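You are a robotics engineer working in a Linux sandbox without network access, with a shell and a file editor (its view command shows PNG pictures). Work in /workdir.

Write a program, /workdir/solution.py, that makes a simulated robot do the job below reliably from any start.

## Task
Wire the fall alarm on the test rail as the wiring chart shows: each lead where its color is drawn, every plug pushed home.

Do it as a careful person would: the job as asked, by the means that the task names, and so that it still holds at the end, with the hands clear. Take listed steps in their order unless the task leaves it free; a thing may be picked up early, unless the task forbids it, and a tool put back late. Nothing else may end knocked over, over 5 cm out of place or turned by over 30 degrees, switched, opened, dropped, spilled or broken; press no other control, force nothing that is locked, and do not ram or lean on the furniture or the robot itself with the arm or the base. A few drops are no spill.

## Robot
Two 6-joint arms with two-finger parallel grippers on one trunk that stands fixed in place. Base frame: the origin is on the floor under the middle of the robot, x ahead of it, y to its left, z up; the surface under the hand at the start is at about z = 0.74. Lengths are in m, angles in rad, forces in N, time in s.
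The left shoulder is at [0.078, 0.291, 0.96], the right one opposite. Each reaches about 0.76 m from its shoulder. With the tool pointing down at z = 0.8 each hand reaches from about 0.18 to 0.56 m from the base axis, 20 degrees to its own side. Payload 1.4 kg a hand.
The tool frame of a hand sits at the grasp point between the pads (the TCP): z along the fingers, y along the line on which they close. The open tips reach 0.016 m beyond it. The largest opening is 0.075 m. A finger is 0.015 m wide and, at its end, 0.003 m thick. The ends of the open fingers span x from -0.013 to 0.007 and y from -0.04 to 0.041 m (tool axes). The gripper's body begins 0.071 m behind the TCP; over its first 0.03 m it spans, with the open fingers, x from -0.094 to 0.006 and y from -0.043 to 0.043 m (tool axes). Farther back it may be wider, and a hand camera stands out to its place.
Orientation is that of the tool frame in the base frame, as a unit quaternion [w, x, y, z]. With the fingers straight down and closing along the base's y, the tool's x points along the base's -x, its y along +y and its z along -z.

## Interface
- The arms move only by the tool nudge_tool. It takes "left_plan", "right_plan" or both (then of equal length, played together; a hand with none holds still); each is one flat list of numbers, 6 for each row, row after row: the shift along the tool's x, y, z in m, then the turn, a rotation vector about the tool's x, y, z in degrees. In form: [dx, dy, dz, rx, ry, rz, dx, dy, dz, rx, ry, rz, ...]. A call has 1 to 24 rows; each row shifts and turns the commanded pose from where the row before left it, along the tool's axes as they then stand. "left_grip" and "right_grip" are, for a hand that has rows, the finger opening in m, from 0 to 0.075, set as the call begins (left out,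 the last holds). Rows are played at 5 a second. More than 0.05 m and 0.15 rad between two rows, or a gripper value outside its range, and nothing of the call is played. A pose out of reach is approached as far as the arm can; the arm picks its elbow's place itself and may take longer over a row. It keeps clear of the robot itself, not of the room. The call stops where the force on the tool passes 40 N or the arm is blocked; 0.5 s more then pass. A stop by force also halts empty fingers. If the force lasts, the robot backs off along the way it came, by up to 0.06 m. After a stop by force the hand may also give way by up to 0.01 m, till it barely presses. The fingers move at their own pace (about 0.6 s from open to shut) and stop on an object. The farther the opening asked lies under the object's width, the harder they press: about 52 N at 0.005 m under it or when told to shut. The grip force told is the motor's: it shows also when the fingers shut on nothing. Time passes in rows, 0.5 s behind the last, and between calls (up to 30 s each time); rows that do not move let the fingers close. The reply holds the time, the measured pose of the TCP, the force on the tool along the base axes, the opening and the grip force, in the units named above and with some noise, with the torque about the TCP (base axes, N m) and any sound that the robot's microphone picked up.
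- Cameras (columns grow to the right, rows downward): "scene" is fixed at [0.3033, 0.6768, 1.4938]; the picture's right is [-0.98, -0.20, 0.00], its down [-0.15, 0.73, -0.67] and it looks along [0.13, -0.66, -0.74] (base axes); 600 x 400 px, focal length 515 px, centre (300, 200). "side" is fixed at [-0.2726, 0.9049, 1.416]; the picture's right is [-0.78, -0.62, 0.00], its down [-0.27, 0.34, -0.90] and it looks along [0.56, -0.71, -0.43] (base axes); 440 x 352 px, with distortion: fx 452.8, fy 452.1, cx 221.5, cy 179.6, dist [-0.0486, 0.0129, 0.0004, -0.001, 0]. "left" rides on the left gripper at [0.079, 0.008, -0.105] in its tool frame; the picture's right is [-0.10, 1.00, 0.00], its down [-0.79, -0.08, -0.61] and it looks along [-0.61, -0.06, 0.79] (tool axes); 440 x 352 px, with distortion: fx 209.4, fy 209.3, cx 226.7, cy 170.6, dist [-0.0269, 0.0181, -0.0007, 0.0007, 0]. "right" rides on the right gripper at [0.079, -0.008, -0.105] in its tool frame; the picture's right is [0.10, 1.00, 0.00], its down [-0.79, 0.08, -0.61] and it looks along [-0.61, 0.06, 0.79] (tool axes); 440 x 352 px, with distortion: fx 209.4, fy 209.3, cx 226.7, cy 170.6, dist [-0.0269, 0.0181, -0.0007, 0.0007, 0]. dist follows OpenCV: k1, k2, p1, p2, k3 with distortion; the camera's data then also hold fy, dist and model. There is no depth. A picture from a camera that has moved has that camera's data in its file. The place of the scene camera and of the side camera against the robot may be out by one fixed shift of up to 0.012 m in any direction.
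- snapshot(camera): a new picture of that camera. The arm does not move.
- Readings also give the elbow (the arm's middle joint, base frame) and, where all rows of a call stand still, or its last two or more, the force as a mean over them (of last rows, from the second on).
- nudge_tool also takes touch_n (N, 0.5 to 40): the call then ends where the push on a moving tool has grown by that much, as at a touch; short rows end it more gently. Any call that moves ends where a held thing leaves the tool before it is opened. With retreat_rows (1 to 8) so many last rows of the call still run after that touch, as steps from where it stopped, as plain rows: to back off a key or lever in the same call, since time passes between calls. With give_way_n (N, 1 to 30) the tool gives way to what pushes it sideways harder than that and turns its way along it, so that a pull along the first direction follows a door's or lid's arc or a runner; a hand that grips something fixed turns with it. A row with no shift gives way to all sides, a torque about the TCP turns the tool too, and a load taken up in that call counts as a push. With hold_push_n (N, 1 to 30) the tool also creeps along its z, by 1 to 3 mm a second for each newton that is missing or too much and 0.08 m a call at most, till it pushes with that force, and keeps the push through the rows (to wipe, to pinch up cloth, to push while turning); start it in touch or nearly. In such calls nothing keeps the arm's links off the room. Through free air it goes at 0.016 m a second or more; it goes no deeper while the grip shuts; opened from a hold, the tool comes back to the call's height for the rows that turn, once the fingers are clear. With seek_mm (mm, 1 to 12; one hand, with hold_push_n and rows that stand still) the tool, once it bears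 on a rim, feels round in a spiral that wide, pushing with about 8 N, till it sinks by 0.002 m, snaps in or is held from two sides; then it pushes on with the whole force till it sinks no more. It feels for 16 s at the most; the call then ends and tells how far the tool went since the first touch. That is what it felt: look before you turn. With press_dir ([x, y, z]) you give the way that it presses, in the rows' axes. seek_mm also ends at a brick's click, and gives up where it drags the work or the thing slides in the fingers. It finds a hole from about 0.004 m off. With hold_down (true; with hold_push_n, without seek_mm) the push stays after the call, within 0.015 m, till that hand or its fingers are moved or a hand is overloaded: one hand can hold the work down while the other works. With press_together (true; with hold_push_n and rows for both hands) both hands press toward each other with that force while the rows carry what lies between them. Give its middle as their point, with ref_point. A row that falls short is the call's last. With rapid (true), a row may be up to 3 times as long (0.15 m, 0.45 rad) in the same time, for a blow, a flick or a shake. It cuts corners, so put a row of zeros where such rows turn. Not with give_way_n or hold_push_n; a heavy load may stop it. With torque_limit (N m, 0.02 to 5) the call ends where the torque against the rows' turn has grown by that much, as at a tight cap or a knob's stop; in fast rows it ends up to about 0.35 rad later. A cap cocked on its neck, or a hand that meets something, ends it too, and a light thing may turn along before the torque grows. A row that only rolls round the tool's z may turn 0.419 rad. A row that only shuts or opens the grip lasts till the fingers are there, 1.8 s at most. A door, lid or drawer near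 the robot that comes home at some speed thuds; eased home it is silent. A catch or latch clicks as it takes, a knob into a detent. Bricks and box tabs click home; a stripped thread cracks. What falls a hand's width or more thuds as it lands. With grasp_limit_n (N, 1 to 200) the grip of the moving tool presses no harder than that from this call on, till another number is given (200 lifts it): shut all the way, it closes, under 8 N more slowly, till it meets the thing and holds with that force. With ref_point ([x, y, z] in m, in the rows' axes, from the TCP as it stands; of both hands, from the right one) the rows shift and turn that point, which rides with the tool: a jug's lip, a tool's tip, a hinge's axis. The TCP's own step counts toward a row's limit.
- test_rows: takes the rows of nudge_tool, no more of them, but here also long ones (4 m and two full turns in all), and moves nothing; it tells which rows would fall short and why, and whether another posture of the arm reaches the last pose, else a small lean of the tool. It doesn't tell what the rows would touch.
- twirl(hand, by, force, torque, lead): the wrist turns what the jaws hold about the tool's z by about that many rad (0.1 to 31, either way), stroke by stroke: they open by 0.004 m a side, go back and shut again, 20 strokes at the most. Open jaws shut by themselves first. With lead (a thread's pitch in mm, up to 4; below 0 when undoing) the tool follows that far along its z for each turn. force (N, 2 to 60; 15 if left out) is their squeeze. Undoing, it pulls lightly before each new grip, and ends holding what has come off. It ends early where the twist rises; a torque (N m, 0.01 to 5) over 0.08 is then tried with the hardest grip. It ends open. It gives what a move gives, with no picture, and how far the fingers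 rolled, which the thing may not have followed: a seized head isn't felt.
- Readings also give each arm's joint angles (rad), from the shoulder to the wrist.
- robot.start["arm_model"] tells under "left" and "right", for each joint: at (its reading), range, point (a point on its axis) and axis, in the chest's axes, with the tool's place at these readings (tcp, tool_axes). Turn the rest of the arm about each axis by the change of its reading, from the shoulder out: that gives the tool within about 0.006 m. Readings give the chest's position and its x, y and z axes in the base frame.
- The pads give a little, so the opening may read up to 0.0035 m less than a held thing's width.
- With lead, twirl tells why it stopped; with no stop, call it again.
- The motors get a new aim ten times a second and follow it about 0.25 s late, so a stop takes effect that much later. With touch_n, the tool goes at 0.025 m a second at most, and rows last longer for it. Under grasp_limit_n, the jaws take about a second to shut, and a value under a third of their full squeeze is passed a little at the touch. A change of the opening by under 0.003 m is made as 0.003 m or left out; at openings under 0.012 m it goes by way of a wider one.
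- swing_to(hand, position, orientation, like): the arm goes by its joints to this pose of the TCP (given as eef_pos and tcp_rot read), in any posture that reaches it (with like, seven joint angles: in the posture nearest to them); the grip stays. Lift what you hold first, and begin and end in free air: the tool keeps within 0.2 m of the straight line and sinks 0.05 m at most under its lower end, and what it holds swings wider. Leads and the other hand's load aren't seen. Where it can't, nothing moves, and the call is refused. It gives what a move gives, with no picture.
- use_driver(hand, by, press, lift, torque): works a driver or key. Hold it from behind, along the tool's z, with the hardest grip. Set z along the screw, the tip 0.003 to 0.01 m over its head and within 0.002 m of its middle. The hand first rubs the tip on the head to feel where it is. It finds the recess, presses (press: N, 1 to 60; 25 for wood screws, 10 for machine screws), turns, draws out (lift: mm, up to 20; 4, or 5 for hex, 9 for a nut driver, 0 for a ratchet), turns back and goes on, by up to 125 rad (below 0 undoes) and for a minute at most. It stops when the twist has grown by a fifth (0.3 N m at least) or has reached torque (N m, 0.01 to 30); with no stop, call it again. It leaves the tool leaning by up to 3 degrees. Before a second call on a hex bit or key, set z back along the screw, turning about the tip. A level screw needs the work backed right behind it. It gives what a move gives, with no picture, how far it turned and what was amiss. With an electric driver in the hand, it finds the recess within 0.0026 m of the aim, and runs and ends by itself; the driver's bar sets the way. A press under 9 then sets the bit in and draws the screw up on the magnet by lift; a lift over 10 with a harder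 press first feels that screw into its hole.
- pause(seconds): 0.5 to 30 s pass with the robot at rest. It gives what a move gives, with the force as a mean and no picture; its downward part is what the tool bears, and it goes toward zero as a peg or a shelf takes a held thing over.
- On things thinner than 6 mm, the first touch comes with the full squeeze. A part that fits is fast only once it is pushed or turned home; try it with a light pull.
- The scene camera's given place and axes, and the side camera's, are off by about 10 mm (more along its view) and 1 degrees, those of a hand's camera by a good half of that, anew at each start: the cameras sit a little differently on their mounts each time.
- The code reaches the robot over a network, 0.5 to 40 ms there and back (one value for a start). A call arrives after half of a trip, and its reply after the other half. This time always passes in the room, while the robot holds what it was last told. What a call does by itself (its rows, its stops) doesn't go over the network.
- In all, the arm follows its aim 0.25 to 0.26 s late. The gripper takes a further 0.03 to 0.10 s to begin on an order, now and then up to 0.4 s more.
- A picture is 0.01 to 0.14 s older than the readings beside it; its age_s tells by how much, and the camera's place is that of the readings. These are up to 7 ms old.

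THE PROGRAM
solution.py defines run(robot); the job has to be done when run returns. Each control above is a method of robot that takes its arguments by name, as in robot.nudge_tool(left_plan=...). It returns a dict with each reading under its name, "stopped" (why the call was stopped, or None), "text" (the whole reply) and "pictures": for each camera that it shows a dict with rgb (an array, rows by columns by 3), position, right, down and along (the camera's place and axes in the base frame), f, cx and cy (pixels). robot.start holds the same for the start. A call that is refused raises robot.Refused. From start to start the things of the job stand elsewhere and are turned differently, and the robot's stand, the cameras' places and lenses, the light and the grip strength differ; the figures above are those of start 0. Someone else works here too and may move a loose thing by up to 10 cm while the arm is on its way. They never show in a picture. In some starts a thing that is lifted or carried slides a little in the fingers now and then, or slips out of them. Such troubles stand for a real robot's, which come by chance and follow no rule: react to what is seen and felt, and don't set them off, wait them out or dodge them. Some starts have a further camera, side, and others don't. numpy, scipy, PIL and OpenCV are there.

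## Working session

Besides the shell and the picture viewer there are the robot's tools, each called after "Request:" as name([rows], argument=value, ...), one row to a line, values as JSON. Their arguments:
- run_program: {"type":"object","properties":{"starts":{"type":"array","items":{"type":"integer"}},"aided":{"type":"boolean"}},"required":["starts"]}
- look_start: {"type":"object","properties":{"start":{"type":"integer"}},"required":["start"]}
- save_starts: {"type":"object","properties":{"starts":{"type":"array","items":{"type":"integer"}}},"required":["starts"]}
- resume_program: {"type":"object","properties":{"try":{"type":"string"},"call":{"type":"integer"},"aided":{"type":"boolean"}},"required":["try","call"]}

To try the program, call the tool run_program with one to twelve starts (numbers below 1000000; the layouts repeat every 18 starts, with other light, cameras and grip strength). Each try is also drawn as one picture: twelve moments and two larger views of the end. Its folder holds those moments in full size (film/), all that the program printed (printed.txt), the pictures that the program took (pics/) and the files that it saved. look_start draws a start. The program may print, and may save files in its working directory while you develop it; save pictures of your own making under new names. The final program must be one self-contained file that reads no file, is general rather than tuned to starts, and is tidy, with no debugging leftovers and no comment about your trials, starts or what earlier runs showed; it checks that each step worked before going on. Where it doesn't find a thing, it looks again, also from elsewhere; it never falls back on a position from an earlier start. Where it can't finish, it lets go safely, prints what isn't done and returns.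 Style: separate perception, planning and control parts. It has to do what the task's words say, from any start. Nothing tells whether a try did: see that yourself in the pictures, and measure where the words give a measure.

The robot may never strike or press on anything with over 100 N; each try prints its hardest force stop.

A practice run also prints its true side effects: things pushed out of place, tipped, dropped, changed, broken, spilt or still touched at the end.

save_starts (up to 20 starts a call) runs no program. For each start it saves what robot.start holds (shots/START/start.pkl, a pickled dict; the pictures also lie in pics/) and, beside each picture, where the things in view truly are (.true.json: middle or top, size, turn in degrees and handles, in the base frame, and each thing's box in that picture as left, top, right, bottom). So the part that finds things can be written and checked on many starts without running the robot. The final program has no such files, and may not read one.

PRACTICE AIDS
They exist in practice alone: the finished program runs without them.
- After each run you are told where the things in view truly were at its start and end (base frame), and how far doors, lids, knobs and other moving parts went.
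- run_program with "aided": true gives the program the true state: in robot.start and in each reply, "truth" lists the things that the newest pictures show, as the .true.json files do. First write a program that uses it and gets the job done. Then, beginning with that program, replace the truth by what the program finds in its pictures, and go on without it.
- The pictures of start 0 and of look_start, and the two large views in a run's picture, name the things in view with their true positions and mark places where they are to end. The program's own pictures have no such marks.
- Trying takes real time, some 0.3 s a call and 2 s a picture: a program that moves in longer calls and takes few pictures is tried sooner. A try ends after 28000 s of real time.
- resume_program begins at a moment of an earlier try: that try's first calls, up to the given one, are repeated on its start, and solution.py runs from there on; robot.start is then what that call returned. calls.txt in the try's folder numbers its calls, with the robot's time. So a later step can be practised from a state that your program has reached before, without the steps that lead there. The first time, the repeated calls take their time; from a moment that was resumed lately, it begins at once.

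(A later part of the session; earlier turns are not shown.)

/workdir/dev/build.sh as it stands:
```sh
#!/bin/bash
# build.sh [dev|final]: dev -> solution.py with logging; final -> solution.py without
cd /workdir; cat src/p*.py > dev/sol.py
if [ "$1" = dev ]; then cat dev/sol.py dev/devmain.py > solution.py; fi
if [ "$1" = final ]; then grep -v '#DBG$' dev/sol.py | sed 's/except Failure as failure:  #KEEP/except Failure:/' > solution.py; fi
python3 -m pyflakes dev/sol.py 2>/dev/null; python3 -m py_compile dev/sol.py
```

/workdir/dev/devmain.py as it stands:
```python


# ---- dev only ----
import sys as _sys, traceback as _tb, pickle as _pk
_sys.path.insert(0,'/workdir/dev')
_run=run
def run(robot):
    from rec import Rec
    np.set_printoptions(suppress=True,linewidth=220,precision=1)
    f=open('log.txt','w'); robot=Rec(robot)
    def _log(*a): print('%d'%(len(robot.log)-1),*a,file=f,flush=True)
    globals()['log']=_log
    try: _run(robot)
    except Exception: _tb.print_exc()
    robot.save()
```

```bash
cd /workdir && cat src/p7_job.py
```

```text
class Worker:
    """One arm with its camera, and what it can do with a plug."""

    # Where the pin aims, beside and above the socket's middle, on each try.
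    AIMS = np.array([[0, 0], [0, 0], [0, -2], [0, 2]]) / 1000
    # Forces ahead and down (N), stroke after stroke. The hard ones would squash a pinched lead, and are a last resort.
    STROKES = ((8, 3), (20, 6), (20, 10), (20, 15))
    HARD_STROKES = ((20, 10), (27, 12), (33, 14))
    MOST_STALLS = 4
    LAST_STROKE = (17, 6)
    MOST_PULLS = (14, 14, 7)    # how hard a lead may pull on the first tries to plug it in, and on the later ones (N)
    TOLERANCES = np.r_[0.003, 0.0007, 0.0007, np.radians([3, 1, 1])]
    EMPTY = 0.002           # fingers that shut farther than this hold no plug
    ON_LEAD = 0.0015        # the opening that holds a lead lightly

    def __init__(self, arm, bench, planner):
        self.arm, self.hand, self.bench, self.planner = arm, arm.hand, bench, planner
        self.calibration = arm.calibration
        self.held = None        # the plug in the fingers, in the tool frame
        self.origin = None      # from where that plug has last been carried

    # ---- moving and looking ----

    def travel(self, goal, opening=None):
        """Go to a tool pose by a way through free air."""
        points = hand_points(max(self.arm.width, opening or 0))
        if self.held:
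            points = np.vstack([points, place(self.held.pose, plug_points(self.held.colour))])
        for _ in range(1 if self.held else 2):
            if self.arm.follow(self.planner.route(self.hand, self.arm.joints, goal, points), opening=opening, still=5):
                return
            self.check_grip()
        raise Failure(f"the {self.hand} arm is blocked")

    def move(self, goal, **options):
        """Go straight to a tool pose."""
        if not self.arm.follow(self.arm.line(goal), **options):
            self.check_grip()
            raise Failure(f"the {self.hand} arm was stopped")

    def look(self):
        view, blockers = self.arm.picture(), self.bench.blockers()
        if self.held:
            blockers.append((plug_parts() + [pin_part(self.held.colour)], self.arm.tool() @ self.held.pose))
        before = self.arm.tool()  #DBG
        self.calibration.locate(view, blockers)
        view.hidden = self.bench.hidden(view)
        log("   look", self.hand, len(view.marks), difference(before, self.arm.tool()) * S)  #DBG
        return view

    def check_grip(self):
        if self.held and self.arm.width < self.EMPTY:
            self.held = None
            raise Failure("the plug has slipped out")

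    def check_held(self):
        """Measure the plug in the fingers anew."""
        self.check_grip()
        view = self.look()
        before = self.held  #DBG
        self.held = measure_held(view, self.held)
        log("   held", difference(before.pose, self.held.pose) * S, "misfit %.2f width %.4f" % (self.held.misfit, self.arm.width))  #DBG
        return view

    def tip_from(self, frame):
        """Where the tip of the held plug is, as a step from a frame."""
        return difference(frame, self.arm.tool() @ tip_of(self.held))

    def tool_for(self, tip):
        return tip @ inverse(tip_of(self.held))

    def holds_body(self):
        return self.arm.width > BODY_WIDTH - 0.003

    def can_push(self, socket):
        return self.holds_body() and self.planner.can_push(self.hand, self.held, socket)

    # ---- picking up and laying down ----

    def look_at(self, frame):
        """Look steeply down on a place, and take in what lies there."""
        self.travel(self.planner.lookout_over(self.hand, frame), PICK_OPENING)
        view = self.look()
        self.bench.note(view)
        return view

    def look_over(self, plug):
        """Find a plug anew from above. Gives the plug as it lies now, and the view."""
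        self.bench.forget(plug)
        view = self.look_at(plug.pose)
        seen = self.bench.nearest(plug, 0.04)
        if seen is None:
            raise Failure("the plug is no longer where it was")
        return seen, view

    def pick_up(self, plug, grip, overview):
        """Take a lying plug and lift it. With the view from above, the one from its end tells its height and slope."""
        self.travel(grip.tool(plug.pose, PICK_OPENING, HOVER), PICK_OPENING)
        view = self.look()
        self.calibration.settle(overview)
        seen = fit_resting([overview, view], plug)
        log("   seen", difference(plug.pose, seen.pose) * S, "misfit %.2f" % seen.misfit)  #DBG
        if seen.misfit > 0.22:
            seen = plug if plug.misfit < 0.13 else None
        if seen is None or self.planner.grip_room(grip, seen.pose, margin=-0.05) < -0.003:
            raise Failure("the plug does not lie as it seemed to")
        self.origin = self.take(seen, grip, view).pose
        self.lift(plug, self.bench.is_crossed(plug))

    def lift(self, plug, crossed):
        """Lift the plug that has just been taken, out from under other leads, and measure it in the fingers."""
        self.bench.forget(plug)
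        if crossed:
            self.shed()
        rise = CARRY_Z - (self.arm.tool() @ self.held.pose)[2, 3]
        self.move(shift(0, 0, max(rise, 0.02)) @ self.arm.tool(), pace=0.02)
        view = self.check_held()
        if self.holds_body() and not is_flipped(self.held.pose) and shows_pin(view, self.held):
            log("   REVERSED")  #DBG
            self.held.pose = self.held.pose @ spin(z=180)

    def shed(self):
        """Draw the held plug back with its pin pointing down, so that leads that lie across it slide off."""
        self.move(self.planner.way_out(self.hand, self.held, self.arm.tool()), pace=0.01, still=2)

    def take(self, guess, grip, view):
        """Come down on a plug, watching it on the way, and close the fingers. Gives it as it lay."""
        above = self.arm.tool()
        try:
            self.move(grip.tool(refine(view, guess).pose, PICK_OPENING, 0.022), pace=0.01)
            plug = refine(self.look(), guess)
            for height in (0.018, 0.016):
                error = difference(self.arm.tool(), grip.tool(plug.pose, PICK_OPENING, height))
                if abs(error[1]) > 0.002 or np.linalg.norm(error[3:]) > 0.04:
                    log("   correct", error * S)  #DBG
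                    self.move(self.arm.tool() @ step(error), pace=0.004, still=3)
            self.move(grip.tool(plug.pose, PICK_OPENING), pace=0.004)
            plug = refine(self.look(), plug)
            log("   hand off", (inverse(plug.pose) @ self.arm.tool() - inverse(plug.pose) @ grip.tool(plug.pose, PICK_OPENING))[:3, 3] * 1e3)  #DBG
            self.sink(plug, grip)
            self.close_on(plug, grip)
        except Failure:
            self.arm.grip(PICK_OPENING)
            self.move(above, pace=0.02)
            self.bench.note(self.look())
            raise
        return plug

    def sink(self, plug, grip):
        """Make sure that the fingertips reach down to the plug's axis."""
        goal = grip.tool(plug.pose, BODY_WIDTH)
        gap = self.arm.tool()[2, 3] - goal[2, 3]
        if gap > 0.0015:
            self.move(shift(0, 0, -min(gap, 0.006)) @ self.arm.tool(), still=2)
        if place(self.arm.tool(), FINGER_TIP)[2] > max(plug.pose[2, 3] + 0.002, place(goal, FINGER_TIP)[2] + 0.004):
            raise Tangled("the fingers are held up")

    def close_on(self, plug, grip):
        """Shut the fingers on a plug. Where they jam on its edges, lean the hand and shut them again."""
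        for other in [grip] + self.planner.leaning_grips(grip, plug.pose):
            if other is not grip:
                log("   lean", other.lean)  #DBG
                self.arm.grip(PICK_OPENING)
                self.move(other.tool(plug.pose, PICK_OPENING), pace=0.004, still=2)
            held = Plug(plug.colour, between_pads(inverse(self.arm.tool()) @ plug.pose))
            self.arm.grip(0)
            log("   closed %.4f" % self.arm.width, held.pose[:3, 3] * 1e3)  #DBG
            if self.arm.width < (self.EMPTY if grip.along else BODY_WIDTH - 0.003):
                raise Failure("the fingers have missed the plug")
            if self.arm.width < BODY_WIDTH:
                self.held = held
                return
        raise Tangled("the fingers do not close flat on the plug")

    def set_down(self, rest):
        """Carry the held plug to a place and lower it onto the table. Gives where it has come to lie."""
        log("  lay down at", place(inverse(self.calibration.rail()), rest[:3, 3]) * 1e3, "%.0f" % heading(rest))  #DBG
        try:
            self.travel(shift(0, 0, CARRY_Z - LYING_Z) @ rest @ inverse(levelled(self.held.pose)))
        except Failure:
            if not self.held:
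                raise
            rest = laid_flat(self.arm.tool() @ self.held.pose)
        self.check_held()
        tool = rest @ inverse(levelled(self.held.pose))
        lowest = place(tool, hand_points(PICK_OPENING))[:, 2].min()
        tool = shift(0, 0, max(TABLE_Z + 0.002 - lowest, 0.001)) @ tool
        if self.arm.follow(self.arm.line(shift(0, 0, 0.025) @ tool), pace=0.015, still=0):
            self.arm.follow(self.arm.line(tool), pace=0.005)
        plug, self.held = Plug(self.held.colour, rest, 0.1, 0.5), None
        self.bench.lying.append(plug)
        return plug

    def lay_down(self, takers, tried):
        """Leave the held plug on the table, where the hands named will find it easy to take."""
        self.set_down(self.planner.place_to_leave(self.hand, self.held, self.origin, takers, tried))
        self.bench.note(self.let_go(shift(0, 0, HOVER + 0.015)))

    def regrip(self, tried):
        """Set the held plug down, loosen the fingers, and tilt the hand over into the work grip."""
        rest = None
        if self.holds_body() and not is_flipped(self.held.pose):
            rest = self.planner.place_to_regrip(self.hand, self.held, self.origin, tried)
        if rest is None:
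            raise Failure("the plug has to be taken in another grip")
        log("  REGRIP")  #DBG
        plug, grip = self.set_down(rest), Grip(self.hand)
        try:
            self.arm.grip(LOOSE_OPENING)
            self.move(grip.tool(plug.pose, LOOSE_OPENING), pace=0.004)
            self.follow_slide(plug, grip)
            self.close_on(plug, grip)
        except Failure:
            self.bench.note(self.let_go(shift(0, 0, HOVER + 0.015)))
            raise
        self.origin = plug.pose
        self.lift(plug, crossed=self.bench.loose(plug.colour) == 1 or self.bench.is_crossed(plug))

    def follow_slide(self, plug, grip):
        """Go after a plug that its lead shifts along between the loosened fingers."""
        for _ in range(2):
            slide = measure_slide(self.look(), plug)
            plug.pose = plug.pose @ shift(slide, 0, 0)
            if self.planner.grip_room(grip, plug.pose, margin=-0.05) < -0.003:
                raise Failure("the plug has slid out of reach")
            self.move(grip.tool(plug.pose, LOOSE_OPENING), pace=0.004)
            if abs(slide) < 0.008:
                return

    def tug(self, grip, stretch, goal):
        """Take a stretch of lead from the table and draw it to the goal."""
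        tool = shift(0, 0, -0.004) @ grip.tool(stretch, PICK_OPENING)
        self.travel(shift(0, 0, HOVER) @ tool, PICK_OPENING)
        try:
            self.move(shift(0, 0, 0.015) @ tool, pace=0.015, still=0)
            self.pinch(tool)
            self.move(shift(0, 0, 0.012) @ tool, pace=0.01, still=0)
            self.move(grip.tool(goal, PICK_OPENING, 0.006), pace=0.01)
        except Failure as failure:
            raise Tugged(failure) from failure
        finally:
            self.bench.note(self.let_go(shift(0, 0, HOVER + 0.015)))

    def pinch(self, tool):
        """Shut the fingers on a lead that lies on the table, reaching lower where they pass over it."""
        for lower in (0, 0.003):
            self.move(shift(0, 0, -lower) @ tool, pace=0.004, opening=PICK_OPENING)
            self.arm.grip(self.ON_LEAD)
            log("   tug width %.4f" % self.arm.width)  #DBG
            if self.arm.width > self.ON_LEAD + 0.001:
                return
        raise Failure("the fingers have missed the lead")

    def let_go(self, away):
        """Open the fingers, shift the hand away and look at what it has left."""
        self.held = None
        self.arm.grip(PICK_OPENING)
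        self.move(away @ self.arm.tool(), pace=0.02)
        return self.look()

    # ---- plugging in ----

    def deliver(self, socket, tried):
        """Bring the held plug into its socket. It is taken anew where it does not sit right in the fingers."""
        for regrips_left in (3, 2, 1, 0):
            if self.can_push(socket) and self.plug_in(socket):
                return
            if regrips_left:
                self.regrip(tried)
                tried = tried + [self.origin]
        raise Failure("the plug does not stay right in the fingers")

    def plug_in(self, socket):
        """Carry the held plug to its socket, push it home and let go. False where it has moved in the fingers."""
        came_from = self.origin
        for misses, aim in enumerate(self.AIMS):
            mouth = self.bench.socket(socket)
            self.travel(self.tool_for(mouth @ shift(-RUN_IN - 0.01, 0, CARRY_Z - mouth[2, 3])))
            self.origin = self.arm.tool() @ self.held.pose
            self.check_held()
            if not self.can_push(socket):
                return False
            self.move(self.tool_for(mouth @ shift(-RUN_IN, *aim)), pace=0.01)
            log("   at -18", self.tip_from(mouth) * S, self.arm.force)  #DBG
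            if np.hypot(*self.arm.force[:2]) > self.MOST_PULLS[min(misses, 2)]:
                self.origin = came_from
                raise Failure("the lead is caught on something")
            self.line_up(socket, aim)
            if self.seat(socket):
                return True
        raise Failure("the plug does not find its socket")

    def seat(self, socket):
        """Push the held plug home and let go. False where it has been drawn back instead, for another try.

        A plug that goes in, but will not snap home, most likely pinches a lead. Drawing it back sheds that lead.
        """
        stalls = self.bench.stalls
        entered = self.push(socket, self.STROKES + self.HARD_STROKES * (stalls[socket] >= self.MOST_STALLS))
        stalls[socket] += entered and not self.arm.snapped
        if self.arm.snapped or (entered and stalls[socket] > 2 * self.MOST_STALLS) or not self.draw_back(socket):
            self.leave(socket)
            return True
        log("   STALL" if entered else "   miss")  #DBG
        if entered and stalls[socket] % 2 == 0:
            raise Failure("a lead is in the way of the plug")
        return False

    def press_home(self, socket):
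        """Take hold of a plug that stands out of its socket, and push it again. It may have to be drawn out."""
< truncated lines 313-345 >
...s; with a feed below zero it pulls. False if stopped."""
        depth, beside = self.tip_from(mouth)[:2]
        free = self.arm.stroke(self.tool_for(mouth @ shift(depth, beside, 0)), tip_of(self.held)[:3, 3],
                               mouth[:3, 0] * np.sign(feed), abs(feed), force, down)
        log("   push", force, down, self.tip_from(mouth) * S, "room %.1f" % (1e3 * self.planner.clearance(place(self.arm.tool(), hand_points(BODY_WIDTH)))))  #DBG
        self.check_grip()
        return free

    def push(self, socket, strokes):
        """Push the pin in, harder from stroke to stroke, until it snaps. False where it may have missed the hole."""
        mouth, length = self.bench.socket(socket), PIN_LENGTH[self.held.colour]
        self.arm.snapped = False
        least = length / 4 - 0.0025
        for forces in strokes:
            free = self.stroke(mouth, np.clip(length - 0.002 - self.tip_from(mouth)[0], 0.004, 0.012), *forces)
            if self.arm.snapped:
                self.stroke(mouth, 0.003, *self.LAST_STROKE)
                return True
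            tip = self.tip_from(mouth)
            if tip[0] < least or np.hypot(*tip[1:3]) > np.clip(tip[0], 0.006, 0.0075):
                return False
            if tip[0] > 0.005 and abs(tip[2]) > 0.003 and forces == self.STROKES[0]:
                log("   caught")  #DBG
                self.held.pose = tipped(self.held, -tip[2])
            least = max(least, 0.005)
            if not free and self.planner.clearance(place(self.arm.tool(), hand_points(BODY_WIDTH))) < 0.003:
                break
        return self.tip_from(mouth)[0] > 0.004 + length / 3

    def draw_back(self, socket):
        """Take the pin back from a socket, out of it if need be. False where it sticks fast."""
        mouth = self.bench.socket(socket)
        for force in (4, 12, 20, 20, 26):
            if self.tip_from(mouth)[0] > 0.002:
                self.stroke(mouth, -0.012, force, 0)
        if self.tip_from(mouth)[0] > 0.004:
            return False
        self.arm.relax()
        self.move(shift(*-mouth[:3, 0] * (0.04 + self.tip_from(mouth)[0])) @ self.arm.tool(), pace=0.01, still=2)
        self.origin = self.arm.tool() @ self.held.pose
        self.shed()
        return True

    def leave(self, socket):
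        """Let go of a plug in a socket, and see whether it is home."""
        self.arm.relax()
        colour, gap = self.held.colour, PIN_LENGTH[self.held.colour] - self.tip_from(self.bench.socket(socket))[0]
        self.bench.seat(socket, colour, self.arm.snapped, None if self.arm.snapped else gap)
        log("  left", socket, "snapped" if self.arm.snapped else "NOT SNAPPED")  #DBG
        view = self.let_go(shift(-0.012, 0, HOVER))
        self.bench.note_socket(view, socket, colour, PLAIN_GAP)
        self.bench.note(view)


# ======================================================================================
# The job
# ======================================================================================

class Job:
    """Finds the rail, the chart and the plugs, and then joins one plug after the other to its socket."""

    SIDE = {"left": 1, "right": -1}
    # Places of the TCP: x, y to the hand's own side, z, tilt.
    PARKED = (0.27, 0.42, 1.0, 0)
    LOOKOUTS = [(0.34, 0.15, 0.93, 25), (0.34, 0.04, 0.93, 25), (0.29, 0.10, 0.92, 0),
                (0.29, 0.33, 0.92, 0), (0.34, 0.32, 0.93, 25)]
    SPARE_LOOKOUTS = [(0.36, 0.20, 0.92, 35), (0.36, 0.10, 0.92, 35), (0.33, 0.0, 0.95, 30), (0.31, 0.24, 0.94, 18)]
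    WIDE_SEARCH = dict(reach=(0.14, 0.04), depths=np.arange(-0.07, 0.071, 0.01), rolls=(-4, -2, 0, 2, 4),
                       yaws=(-8, -4, 0, 4, 8))
    NARROW_SEARCH = dict(reach=(0.02, 0.02), depths=(-0.01, 0, 0.01), rolls=(-1.5, 0, 1.5), yaws=(0,))
    MOST_STEPS = 150
    MOST_PRESSES = {False: 6, True: 2}      # by whether the plug has been heard to snap home

    def __init__(self, robot):
        self.calibration = Calibration(robot.start, {hand: Chain(robot.start, hand) for hand in HANDS})
        self.bench = Bench(self.calibration)
        self.planner = Planner(self.calibration, self.bench)
        self.workers = {hand: Worker(Arm(robot, hand, self.calibration), self.bench, self.planner) for hand in HANDS}
        self.wiring = None
        self.parked = set()
        self.history = []           # each setback, with the plug that it befell
        self.presses = Counter()    # socket: how often its plug has been pushed again
        self.put_off = False        # whether the last plug looked at was left for later

    def lookout(self, hand, x, y, z, tilt):
        return hand_pose([x, self.SIDE[hand] * y, z], tilt=tilt)

    def park(self, hand):
        if hand not in self.parked:
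            self.workers[hand].travel(self.lookout(hand, *self.PARKED))
            self.parked.add(hand)

    def use(self, hand):
        """The worker of this hand, with the other one out of its way."""
        self.park(HANDS[1 - HANDS.index(hand)])
        self.parked.discard(hand)
        return self.workers[hand]

    # ---- getting to know the bench ----

    def survey(self):
        """Gauge both arms on the rail, read the chart and find the plugs."""
        views = []
        for hand in HANDS:
            views += self.find_rail(self.use(hand))
            self.wiring = self.wiring or self.find_wiring(self.workers[hand])
        if not self.wiring:
            raise Failure("the wiring chart cannot be read")
        for view in views:
            self.calibration.settle(view)
            self.bench.note(view)

    def find_rail(self, worker):
        """Look about until the rail has been found in two pictures at least. Gives all the views taken."""
        views, located = [], 0
        for lookouts in (self.LOOKOUTS, self.SPARE_LOOKOUTS):
            for lookout in lookouts:
                worker.move(self.lookout(worker.hand, *lookout), opening=WIDE_OPEN, still=5)
                views.append(worker.arm.picture())
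            self.calibration.find_mount(views)
            for view in sorted(views[-len(lookouts):], key=lambda view: -view.read_pose[0, 2]):
                search = (self.WIDE_SEARCH, self.NARROW_SEARCH, self.NARROW_SEARCH, None)[min(located, 3)]
                located += self.calibration.locate(view, search=search)
            log("survey", worker.hand, [len(view.marks) for view in views], self.calibration.state[:4] * 1000)  #DBG
            if located >= 2:
                return views
        raise Failure(f"the {worker.hand} hand's camera does not find the rail")

    def find_wiring(self, worker):
        for y, z, tilt in ((0.12, 1.02, 46), (0.03, 1.0, 52), (0.2, 1.04, 42)):
            worker.travel(self.lookout(worker.hand, self.calibration.rail()[0, 3] - 0.08, y, z, tilt))
            wiring = read_chart(worker.look(), self.calibration.rail())
            log("chart", wiring)  #DBG
            if wiring:
                return wiring
        return None

    def setbacks(self, plug):
        """What has gone wrong with a plug at the place where it now lies."""
        return [failure for failure, other in self.history
                if other.colour == plug.colour and distance(other.pose, plug.pose) < 0.03]

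    def tried(self, colour):
        """The places where something has gone wrong with a plug of this colour."""
        return [plug.pose for _, plug in self.history if plug.colour == colour]

    def next_job(self):
        """The plug and socket to join next. Where none is known, or only a hopeless one, the table is searched."""
        job = self.planner.next_job(self.wiring, self.setbacks)
        hands = sorted(HANDS, key=lambda hand: hand in self.parked)
        for hand, lookout in itertools.product(hands, self.LOOKOUTS + self.SPARE_LOOKOUTS * (job is None)):
            if job and len(self.setbacks(job[0])) % 4 != 3:
                break
            worker = self.use(hand)
            worker.travel(self.lookout(hand, *lookout), WIDE_OPEN)
            self.bench.note(worker.look())
            job = self.planner.next_job(self.wiring, self.setbacks)
        return job

    def inspect(self):
        """Look at every socket once more."""
        for hand in sorted(HANDS, key=lambda hand: hand in self.parked):
            worker, rail = self.use(hand), self.calibration.rail()
            for y in (0.11, 0.32):
                worker.travel(hand_pose(place(rail, [-0.06, self.SIDE[hand] * y, 0.13]), tilt=10), WIDE_OPEN)
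                view = worker.look()
                known = [plug.colour for plug in self.bench.lying]
                for socket, colour in enumerate(self.wiring):
                    in_view = abs(SOCKET_Y[socket] - self.SIDE[hand] * y) < 0.1
                    if in_view and (socket in self.bench.seated or colour not in known):
                        self.bench.note_socket(view, socket, colour, LEAST_GAP)

    # ---- the whole ----

    def join(self, plug, socket):
        """One step toward getting this plug into this socket. A closer look may put another plug first, once."""
        setbacks = self.setbacks(plug)
        grip = self.planner.choose_grip(plug, self.planner.plugging_hands(socket), setbacks)
        log("JOIN", plug.colour, socket, place(inverse(self.calibration.rail()), plug.pose[:3, 3]) * 1e3, "%.0f" % heading(plug.pose), "t=%.0f" % max(w.arm.reply["clock"] for w in self.workers.values()))  #DBG
        plug, overview = self.use(grip.hand if grip else hand_over(plug.pose)).look_over(plug)
        first, its_socket = self.planner.next_job(self.wiring, self.setbacks)
        self.put_off = first is not plug and not self.put_off
        log("  PUT OFF" if self.put_off else "  go")  #DBG
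        if not self.put_off:
            self.fetch(plug, its_socket if first is plug else socket, overview, setbacks)

    def fetch(self, plug, socket, overview, setbacks):
        """Take a plug that has just been seen from above to its socket, or else to a better place."""
        hands = self.planner.plugging_hands(socket)
        grip = self.planner.choose_grip(plug, hands, setbacks)
        log("  over", socket, place(inverse(self.calibration.rail()), plug.pose[:3, 3]) * 1e3, "%.0f misfit %.2f" % (heading(plug.pose), plug.misfit), grip and tuple(vars(grip).values()))  #DBG
        last = type(setbacks[-1]) if setbacks else None
        if grip is None or last is Tangled or (len(setbacks) > 1 and last is not Tugged):
            self.shift_by_lead(plug, self.bench.trail(plug))
        if grip is None:
            raise Failure("the plug is out of reach")
        worker = self.use(grip.hand)
        try:
            worker.pick_up(plug, grip, overview)
            if grip.hand not in hands:
                raise Failure("the plug has to be taken by the other hand")
            worker.deliver(socket, self.tried(plug.colour))
        finally:
            if worker.held:
                worker.lay_down(hands, self.tried(plug.colour))

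    def shift_by_lead(self, plug, trail):
        """Draw a plug into the open by its lead. Returns only where the lead cannot be reached."""
        plan = self.planner.plan_tug(plug.colour, plug.pose, trail, self.tried(plug.colour))
        log("TUG", plug.colour, plan and (tuple(vars(plan[0]).values()), plan[1][:2, 3] * 1e3, plan[2][:2, 3] * 1e3))  #DBG
        if plan:
            grip, stretch, goal = plan
            worker = self.use(grip.hand)
            worker.tug(grip, stretch, goal)
            self.bench.forget(plug)
            worker.look_at(goal @ inverse(stretch) @ plug.pose)
            raise Tugged("the plug had to be drawn out by its lead")

    def seek(self):
        """Bring out a plug that no view makes out, by the lead where that is likely to end."""
        missing = [colour for socket, colour in enumerate(self.wiring) if socket not in self.bench.seated]
        for colour in self.planner.dice.permutation(missing)[:1]:
            frame = self.planner.hiding_place(colour)
            log("SEEK", colour, None if frame is None else frame[:2, 3] * 1e3)  #DBG
            if frame is None:
                raise Failure(f"the {colour} lead is nowhere to be seen")
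            self.use(hand_over(frame)).look_at(frame)
            if all(plug.colour != colour for plug in self.bench.lying):
                self.shift_by_lead(Plug(colour, frame), [frame])

    def press_again(self, socket):
        """Push a plug that stands out. Where it has to be drawn out, it is put in anew."""
        hands, tried = self.planner.plugging_hands(socket), self.tried(self.bench.seated[socket])
        worker = self.use(hands[self.presses[socket] % len(hands)])
        self.presses[socket] += 1
        log("PRESS", socket, self.bench.proud[socket])  #DBG
        try:
            worker.press_home(socket)
            if worker.held:
                worker.deliver(socket, tried)
        finally:
            if worker.held:
                worker.lay_down(hands, tried)

    def to_press(self):
        return [socket for socket in self.bench.proud
                if self.presses[socket] < self.MOST_PRESSES[socket in self.bench.snapped]]

    def work(self):
        self.survey()
        for _ in range(self.MOST_STEPS):
            job = None
            try:
                if self.to_press():
                    self.press_again(self.to_press()[0])
                elif len(self.bench.seated) < len(SOCKET_Y):
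                    job = self.next_job()
                    if job:
                        self.join(*job)
                    else:
                        self.inspect()
                        self.seek()
                else:
                    self.inspect()
                    if len(self.bench.seated) == len(SOCKET_Y) and not self.to_press():
                        return
            except (Failure, np.linalg.LinAlgError, cv2.error) as failure:
                log("FAILURE", failure)  #DBG
                if job:
                    self.history.append((failure, job[0]))

    def left_to_do(self):
        """What is not done, in words."""
        return [f"the plug in socket {socket + 1} is not home" if socket in self.bench.seated
                else f"socket {socket + 1} has no plug" for socket in range(len(SOCKET_Y))
                if socket not in self.bench.seated or socket in self.bench.proud]

    def withdraw(self):
        for hand, worker in self.workers.items():
            if worker.held:
                worker.let_go(shift(-0.012, 0, HOVER))
            self.park(hand)


def run(robot):
    job = Job(robot)
    for task in (job.work, job.withdraw):
        try:
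            task()
        except Failure as failure:
            print("Stopped:", failure)
    if job.left_to_do():
        print("Not done:", "; ".join(job.left_to_do()))
    print("failures", [(str(f)[-22:], p.colour) for f, p in job.history], dict(job.presses), "t=%.0f" % max(w.arm.reply["clock"] for w in job.workers.values()))  #DBG
```

```bash
cd /workdir && cat /tmp/first2.py && sed -n 1,302p src/p3_chart.py
```

```text
import sys,pickle,numpy as np,cv2
sys.path.insert(0,'/workdir/dev'); import sol; from sol import *
W=('blue','green','blue','green','yellow','yellow','red','black','red','black')
D=pickle.load(open('/tmp/benches.pkl','rb')); ims=[]
for k in sorted(D):
    state,mount,start,pics,lying,leads=D[k]; start=dict(start,pictures=pics)
    cal=Calibration(start,{h:Chain(start,h) for h in HANDS}); cal.state=state; cal.mount=mount
    B=Bench(cal); B.lying=[Plug(*p) for p in lying]; B.leads={c:l.copy() for c,l in leads.items()}; P=Planner(cal,B); out=[]
    im=np.full(TABLE_GRID.shape[:2]+(3,),235,np.uint8)
    for c,l in leads.items(): im[l>.5]=HUES.get(c,(0,0,0))
    cell=lambda p:tuple(np.round((p[:2]-TABLE_GRID[0,0,:2])/TABLE_CELL).astype(int)[::-1].tolist())
    for s in range(10): cv2.circle(im,cell(B.socket(s)[:3,3]),3,HUES.get(W[s],(0,0,0)),-1)
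    under=[c for c in PIN_LENGTH if B.lies_under(c)]
    while B.lying and len(B.seated)<10:
        p,s=P.next_job(W,lambda p:[]); q=place(inverse(cal.rail()),p.pose[:3,3])*1e3
        out.append('%s%d(%.0f,%.0f)%s'%(p.colour,s,q[0],heading(p.pose),'' if P.direct_grip(p.pose,P.plugging_hands(s)) else '*'))
        cv2.circle(im,cell(p.pose[:3,3]),12,(255,0,255),1)
        B.lying=[o for o in B.lying if o.colour!=p.colour]; B.leads[p.colour]*=0
        for j in range(10):
            if W[j]==p.colour: B.seated[j]=p.colour
    print(k,under,' '.join(out),flush=True)
    im=np.ascontiguousarray(im[::-1,::-1]); cv2.putText(im,'L%d '%k+' '.join(o.split('(')[0] for o in out),(2,198),0,.5,(0,0,0),1); im[:1]=0; im[:,:1]=0; ims.append(im)
cv2.imwrite('/workdir/v/m.png',np.vstack([np.hstack(ims[i:i+3]) for i in range(0,18,3)])[...,::-1])


# ---- the chart -----------------------------------------------------------------------

def chart_strokes(view, rail):
    """The chart's steep strokes, seen as from the front: for each cell 0, or which colour it has, counted from 1."""
    cell = 0.001
    grid = front_grid(np.arange(0.5, -0.5, -cell), np.arange(0.27, -0.09, -2 * cell)) + rail[:3, 3] + [0.24, 0, 0]
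    image, seen = view.sample(view.rgb, grid)
    seen &= view.sample(view.gripper_mask(3).astype(np.uint8), grid)[0] == 0
    image = cv2.GaussianBlur(image, (0, 0), sigmaX=1.0, sigmaY=1.5)
    paper = cv2.morphologyEx(image, cv2.MORPH_CLOSE, np.ones((1, 17), np.uint8))
    ink = cv2.blur(1 - image / np.maximum(paper, 1), (5, 1))
    strength = np.linalg.norm(ink, axis=2)
    likeness = [-ink @ chroma_of(HUES[colour]) if colour in HUES else 0.09 * strength for colour in PIN_LENGTH]
    stroke = seen & (strength > 0.15) & (strength >= cv2.dilate(strength, np.ones((1, 15), np.uint8)))
    return cv2.dilate((stroke * (np.argmax(likeness, axis=0) + 1)).astype(np.uint8), np.ones((1, 9), np.uint8))


def read_chart(view, rail):
    """The colours that the chart draws at the ten sockets, from left to right, or None.

    Below the drawn units a level line crosses one stroke for each socket, at known spacings.
    """
    strokes, colours = chart_strokes(view, rail), list(PIN_LENGTH)
    weights = np.r_[0, 11 ** np.arange(len(colours))].astype(np.int32)
    tally, votes = weights[strokes], Counter()
    for span, swivel in itertools.product(range(260, 520, 3), range(-9, 10)):
        columns = np.round(CHART_SPACING * (1 + 0.03 * swivel * (1 - CHART_SPACING)) * span).astype(int)
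        rows = np.round(16 - 3.5 * swivel * (CHART_SPACING - 0.5)).astype(int)
        total = sum(tally[row:row - 33, column:column - span - 1] for row, column in zip(rows, columns))
        for top, first in np.argwhere(total == 2 * weights.sum()):
            votes[tuple(colours[index - 1] for index in strokes[top + rows, first + columns])] += 1
    if not votes:
        return None
    order, count = votes.most_common(1)[0]
    log("   votes", count, sum(votes.values()))  #DBG
    return order if count >= 100 and count > 0.8 * sum(votes.values()) else None


# ---- what is known of the bench ------------------------------------------------------

FARTHEST_VIEW = 0.9
PLAIN_GAP = 0.004       # the least gap behind a plug that shows from where the hand lets go of it
LEAST_GAP = 0.0004      # the least gap that shows from above


class Bench:
    """Which plugs and leads lie where on the table, and which plugs sit in their sockets."""

    def __init__(self, calibration):
        self.calibration = calibration
        self.lying = []
        self.seated = {}        # socket: colour
        self.snapped = set()    # the sockets whose plugs have been heard to snap home
        self.proud = {}         # socket: how far its plug stands out, where it is not known to be home
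        self.stalls = Counter()     # socket: how often a plug has gone in part of the way, but not home
        self.leads = {colour: np.zeros(TABLE_GRID.shape[:2], np.float32) for colour in PIN_LENGTH}

    def socket(self, index):
        """Pose of a socket's mouth."""
        return self.calibration.rail() @ shift(0, SOCKET_Y[index], 0)

    def home(self, index):
        """Pose of a plug that is pushed home."""
        return self.socket(index) @ shift(-BODY_LENGTH / 2, 0, 0)

    def blockers(self):
        return [(plug_parts(), self.home(index)) for index in self.seated]

    def loose(self, colour):
        """How many plugs of this colour are not in a socket."""
        return 2 - list(self.seated.values()).count(colour)

    def hidden(self, view):
        mask = view.gripper_mask(2)
        for parts, frame in self.blockers():
            if place(inverse(view.pose), frame[:3, 3])[2] > 0.03:
                mask |= view.shadow(parts, frame, 3)
        return mask

    def note(self, view):
        """Take in the plugs and leads that a view shows on the table, and forget those that are gone."""
        view.hidden = self.hidden(view)
        covered, seen = view.sample(view.hidden.astype(np.uint8), TABLE_GRID)
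        sight = view.pose[:3, 3] - TABLE_GRID
        seen &= (covered == 0) & (sight[..., 2] > 0.6 * np.linalg.norm(sight, axis=-1))
        seen &= place(inverse(self.calibration.rail()), TABLE_GRID)[..., 0] < 0
        for colour, lead in self.leads.items():
            lead[seen] = view.sample(view.cover(colour), TABLE_GRID)[0][seen]
        for colour in filter(self.loose, PIN_LENGTH):
            known = [plug for plug in self.lying if plug.colour == colour and not is_gone(view, plug)]
            found = [plug for plug in find_lying_plugs(view, colour, self.calibration.rail())
                     if plug.range < FARTHEST_VIEW and not any(is_better_known(other, plug) for other in known)]
            kept = []
            for plug in sorted(found, key=doubt) + known:
                if all(distance(plug.pose, other.pose) > 0.015 for other in kept):
                    kept.append(plug)
            self.lying = [plug for plug in self.lying if plug.colour != colour] + kept[:self.loose(colour) + 1]

    def note_socket(self, view, socket, colour, tolerance):
        """Take in whether a view shows a plug in this socket, and whether it stands out by more than the tolerance."""
        gap = measure_seated(view, colour, self.home(socket), 0.3 if socket in self.seated else 0.7)
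        log("   socket", socket, gap)  #DBG
        if gap is None:
            return
        heard = socket in self.snapped and gap < PLAIN_GAP
        self.vacate(socket)
        if gap < np.inf:
            self.seat(socket, colour, heard, None if heard and gap < tolerance else gap)

    def seat(self, socket, colour, snapped, gap):
        """Note a plug in a socket, with the gap behind it where it is not home."""
        self.seated[socket] = colour
        if snapped:
            self.snapped.add(socket)
        if gap is not None:
            self.proud[socket] = gap

    def vacate(self, socket):
        self.seated.pop(socket, None)
        self.proud.pop(socket, None)
        self.snapped.discard(socket)

    def cover(self, colour, points):
        """The share of these points on the table that a lead covers."""
        cells = np.round((points[:, :2] - TABLE_GRID[0, 0, :2]) / TABLE_CELL).astype(int)
        rows, columns = np.clip(cells, 0, np.array(TABLE_GRID.shape[:2]) - 1).T
        return self.leads[colour][rows, columns].mean()

    def clutter(self, points, but=None):
        """The share of these points on the table that any leads cover, leaving out one colour."""
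        return sum(self.cover(colour, points) for colour in self.leads if colour != but)

    def is_crossed(self, plug):
        """Whether a lead runs across the front part of a plug, so that lifting the plug might hook it."""
        front = BODY_LENGTH / 2 + PIN_LENGTH[plug.colour]
        return (self.clutter(place(plug.pose, patch(0, front, 0.008)), but=plug.colour) > 0.04
                or self.clutter(place(plug.pose, patch(0.024, front + 0.004, 0.008))) > 0.12)

    def lies_under(self, colour):
        """Whether a lead that is not yet wired crosses over this one, and would be dragged along with it."""
        own = self.leads[colour] > 0.5
        others = sum(without_specks(self.leads[other] > 0.6) for other in self.leads if self.loose(other))
        cells = np.argwhere((others > 0) & ~own)
        angles = np.radians(np.arange(0, 180, 10))
        steps = np.c_[np.cos(angles), np.sin(angles)][:, None] * np.array([-7, -6, -4, 4, 6, 7])[:, None]
        rows, columns = np.clip(np.round(cells[:, None, None] + steps).astype(int), 0, np.array(own.shape) - 1).T
        return own[rows, columns].all(0).any(0).sum() > 1

    def stretches(self, colour):
        """Poses on the straight, bare stretches of a lead, with x along it."""
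        cells, found = TABLE_GRID[self.leads[colour] > 0.5], []
        for cell in cells[::5]:
            near = cells[np.linalg.norm(cells - cell, axis=1) < 0.015]
            if len(near) > 12:
                spreads, axes = np.linalg.eigh(np.cov(near[:, :2].T))
                if spreads[0] < 0.0025 ** 2 and spreads[1] > 0.0065 ** 2:
                    found.append(shift(*near.mean(0)) @ spin(z=np.degrees(np.arctan2(axes[1, 1], axes[0, 1]))))
        return found

    def trail(self, plug):
        """Poses along the lead behind a plug, as far as it can be followed."""
        def fit_of(way):
            return self.cover(plug.colour, place(way, patch(0.002, 0.016, 0))) - abs(wrap(heading(way) - course)) / 300

        trail = [laid_flat(plug.pose) @ spin(z=180) @ shift(BODY_LENGTH / 2 + TAIL_LENGTH, 0, 0)]
        for _ in range(15):
            course = heading(trail[-1])
            way = max((trail[-1] @ spin(z=angle) for angle in range(-40, 41, 5)), key=fit_of)
            if fit_of(way) < 0.25:
                break
            trail.append(way @ shift(0.008, 0, 0))
        return trail

    def nearest(self, plug, reach):
        """The known plug that this one has most likely become, or None."""
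        gaps = {other: distance(other.pose, plug.pose) for other in self.lying if other.colour == plug.colour}
        return min((other for other in gaps if gaps[other] < reach), key=gaps.get, default=None)

    def forget(self, plug):
        self.lying = [other for other in self.lying
                      if other.colour != plug.colour or distance(other.pose, plug.pose) > 0.015]


def patch(back, front, half_width):
    """Points that fill a level rectangle."""
    xs, ys = np.arange(back, front + 1e-6, 0.002), np.arange(-half_width, half_width + 1e-6, 0.004)
    return np.array(list(itertools.product(xs, ys, [0])))


def without_specks(mask):
    _, labels, facts, _ = cv2.connectedComponentsWithStats(mask.astype(np.uint8))
    return mask & (facts[labels, cv2.CC_STAT_AREA] > 60)


def laid_flat(plug):
    """The pose of a plug that is put straight down on the table."""
    return shift(*plug[:2, 3], LYING_Z) @ spin(z=heading(plug))


def doubt(plug):
    return plug.misfit + 0.3 * plug.range


def is_better_known(known, seen):
    """Whether a new sight of a plug is a poorer one that tells nothing new."""
    return doubt(known) + 0.06 < doubt(seen) and distance(known.pose, seen.pose) < 0.025 * seen.range


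def is_gone(view, plug):
    """Whether the view shows the place of a plug, but not the plug."""
    if viewing_range(view, plug.pose) > FARTHEST_VIEW or not view.inside(view.project(plug.pose[:3, 3]), 10):
        return False
    outline, hidden = view.shadow(plug_parts()[:1], plug.pose), view.hidden
    return hidden[outline].mean() < 0.3 and view.cover(plug.colour)[outline & ~hidden].mean() < 0.3


# ---- a plug in the fingers -----------------------------------------------------------

def between_pads(plug):
    """A plug's pose in the tool frame once the pads have squared it up."""
    along, across = plug[:3, 0] * [1, 0, 1], [0, np.sign(plug[1, 1]), 0]
    along /= np.linalg.norm(along)
    return pose(np.c_[along, across, np.cross(along, across)], plug[:3, 3] * [1, 0, 1])


def outline_support(view, colour, frame, shifts, hidden):
    """How much of a plug's outline the picture bears out, in pixels, for each of some shifts of the plug."""
    points, normals = outline_samples(view, frame)
    pixels = view.project(place(frame, points + shifts[:, None])) - GLARE * normals

    def beside(image, offset):
        across = (pixels + offset * normals).astype(np.float32)
        return cv2.remap(image, across[..., 0], across[..., 1], cv2.INTER_LINEAR)

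    light, cover = view.whiteness(), view.cover(colour)
    edge = np.clip((beside(light, 0.8) - beside(light, -0.8)) / 0.2, 0, 1)
    filled = np.where(normals[:, 1] < 0.3, beside(cover, -1.5) - 0.5, 0) - beside(cover, 1.5)
    return ((edge + filled) * (1 - beside(hidden.astype(np.float32), 0.8))).sum(1)


def measure_held(view, held):
    """The held plug in the tool frame. It has most likely stayed as it was, but may have slid or tipped."""
    frame, hidden = view.tool @ between_pads(held.pose), view.gripper_mask(0)
    along, up = np.meshgrid(np.arange(-6, 6.1, 2), np.arange(-9, 9.1, 0.4))
    shifts = np.c_[along.ravel(), 0 * up.ravel(), up.ravel()] / 1000
    slides = np.linalg.norm(shifts * [600, 0, 900], axis=1)
    pitches, supports, frames = np.arange(-24, 24.1, 1.0), [], []
    for pitch in pitches:
        support = outline_support(view, held.colour, frame @ spin(y=pitch), shifts, hidden)
        support -= np.minimum(slides ** 2, 6 + slides)
        supports.append(support.max())
        frames.append(frame @ spin(y=pitch) @ shift(*shifts[support.argmax()]))
    likeliest = frames[np.argmax(supports - np.minimum(pitches ** 2, 10 + np.abs(pitches) / 3))]
    nose_down = frames[np.argmax(np.where(pitches >= 0, supports, -np.inf))]
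    fits = [fit_edges(view, Plug(held.colour, start), [0.0015, 0.0005, 0.001, 0.02, 0.012, 0.01], (1.5, 1.2))
            for start in (likeliest, nose_down, frame)]
    best = next((plug for plug, most in zip(fits, (0.45, 0.3)) if plug.misfit < most), fits[-1])
    return Plug(held.colour, inverse(view.tool) @ best.pose, best.misfit)


def measure_slide(view, plug):
    """How far a plug between the loosened fingers has slid along the table; zero where the view does not tell."""
    shifts = np.array(list(itertools.product(np.arange(-18, 18.1), np.arange(-2, 2.1), (-0.5, 0.5)))) / 1000
    support = outline_support(view, plug.colour, plug.pose, shifts, view.gripper_mask(0)) - 150 * np.abs(shifts[:, 0])
    log("   loose", shifts[support.argmax()] * 1e3, "%.0f" % support.max())  #DBG
    return shifts[support.argmax(), 0] if support.max() > 20 else 0.0


def shows_pin(view, held):
    """Whether the end of a held plug that faces the camera bears the bare pin, and not the tail."""
    frame = view.tool @ held.pose
    spot = view.shadow([pin_part(held.colour)], frame @ spin(z=180)) & view.shadow(plug_parts(), frame)
    spot = cv2.erode(spot.astype(np.uint8), disc(1)).astype(bool) & ~view.veiled(held.colour)
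    log("   tail cover %.2f of %d" % (view.cover(held.colour)[spot].mean() if spot.any() else -1, spot.sum()))  #DBG
    return held.misfit < 0.5 and spot.sum() > 30 and view.cover(held.colour)[spot].mean() < 0.6


def measure_seated(view, colour, home, least_cover):
    """How far a plug stands out from its home; infinite where it is not there, None where the view does not tell."""
    body, hidden = view.shadow(plug_parts()[:1], home), view.gripper_mask(0)
    if not view.inside(view.project(home[:3, 3]), 20) or hidden[body].mean() > 0.4:
        return None
    gaps = np.arange(-0.003, PIN_LENGTH[colour], 0.0005)
    shifts = np.array([[-gap, side, 0] for gap in gaps for side in (-0.001, 0, 0.001)])
    bodies = place(home, patch(-0.013, 0.013, 0.004) + shifts[:, None])
    covers = view.sample(np.where(hidden, np.float32(0.5), view.cover(colour)), bodies)[0].mean(1)
    best = np.where(covers >= 0.8 * covers.max(), outline_support(view, colour, home, shifts, hidden), -np.inf).argmax()
    body = view.shadow(plug_parts()[:1], home @ shift(*shifts[best]))
    log("   seated? gap %.1f fill %.2f range %.2f" % (-shifts[best, 0] * 1e3, view.cover(colour)[body & ~hidden].mean(), viewing_range(view, home)))  #DBG
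    return -shifts[best, 0] if view.cover(colour)[body & ~hidden].mean() > least_cover else np.inf


def tip_of(plug):
    return plug.pose @ shift(BODY_LENGTH / 2 + PIN_LENGTH[plug.colour], 0, 0)


def tipped(plug, rise):
    """A plug's pose after it has turned about its rear end, so that its tip has risen by this much."""
    angle = np.degrees(rise / (BODY_LENGTH + PIN_LENGTH[plug.colour]))
    return plug.pose @ shift(-BODY_LENGTH / 2, 0, 0) @ spin(y=-angle) @ shift(BODY_LENGTH / 2, 0, 0)
```

```bash
cd /workdir && dev/build.sh dev && time python3 /tmp/first2.py | grep -v under
```

```text
0 ['black'] green1(-40,-86) black7(-22,87) red8(-38,-111)* yellow5(-186,80) blue2(-194,-51)
1 [] black9(-42,93) green1(-79,-93) blue2(-127,-87) red6(-26,-92)* yellow5(-146,53)
2 ['green', 'black'] black9(-95,96) green1(-15,-114)* red6(-96,-102) blue2(-175,-102) yellow5(-230,96)
3 [] green1(-80,-97) black9(-95,94) blue2(-188,-87) red6(-49,-92)* yellow5(-150,69)
4 ['yellow', 'red', 'black'] green1(-45,-69) blue2(-67,-102) black9(-39,55) red6(-78,-96) yellow5(-127,101)
5 [] black9(-47,98) green1(-93,-97) red6(-25,-86) blue2(-114,-94) yellow5(-172,75)
6 [] green1(-37,-78) blue2(-141,-120) black9(-14,110)* red6(-39,-89)* yellow5(-142,60)
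7 [] green1(-49,-96) blue2(-154,-68) black9(-36,104)* red6(-86,-78) yellow5(-145,93)
8 ['blue'] black9(-33,66) green3(-80,-91) blue2(-144,-117) red6(-27,-89)* yellow5(-143,96)
9 [] black9(-48,84) green1(-38,-80) red6(-58,-61) yellow5(-184,92) blue2(-190,-65)
10 [] green1(-33,-89) black9(-73,106) red8(-40,-121)* blue2(-158,-96) yellow5(-241,94)
11 [] green1(-75,-105) blue2(-112,-100) black9(-144,95) red6(-43,-98)* yellow5(-134,102)
12 [] black9(-29,118)* red6(-43,-91) yellow5(-71,81) green1(-31,-112)* blue2(-234,-76)
13 ['green', 'black'] black9(-84,100) red6(-29,-83) yellow5(-155,102) green1(-35,-113)* blue2(-138,-126)*
14 [] black9(-31,82) green1(-29,-91) red6(-30,-83) yellow5(-138,84) blue2(-160,-96)
15 ['blue', 'green', 'black'] green3(-33,-81) blue2(-171,-126) black7(-145,99) red8(-58,-122)* yellow5(-169,100)
16 ['black'] green1(-25,-101)* blue0(-164,-112) black9(-152,93) red6(-55,-110)* yellow5(-166,115)
17 ['blue'] black9(-92,71) red8(-25,-89)* yellow5(-126,97) green3(-80,-97) blue2(-144,-123)
real	0m33.353s
user	0m33.846s
sys	0m0.378s
```

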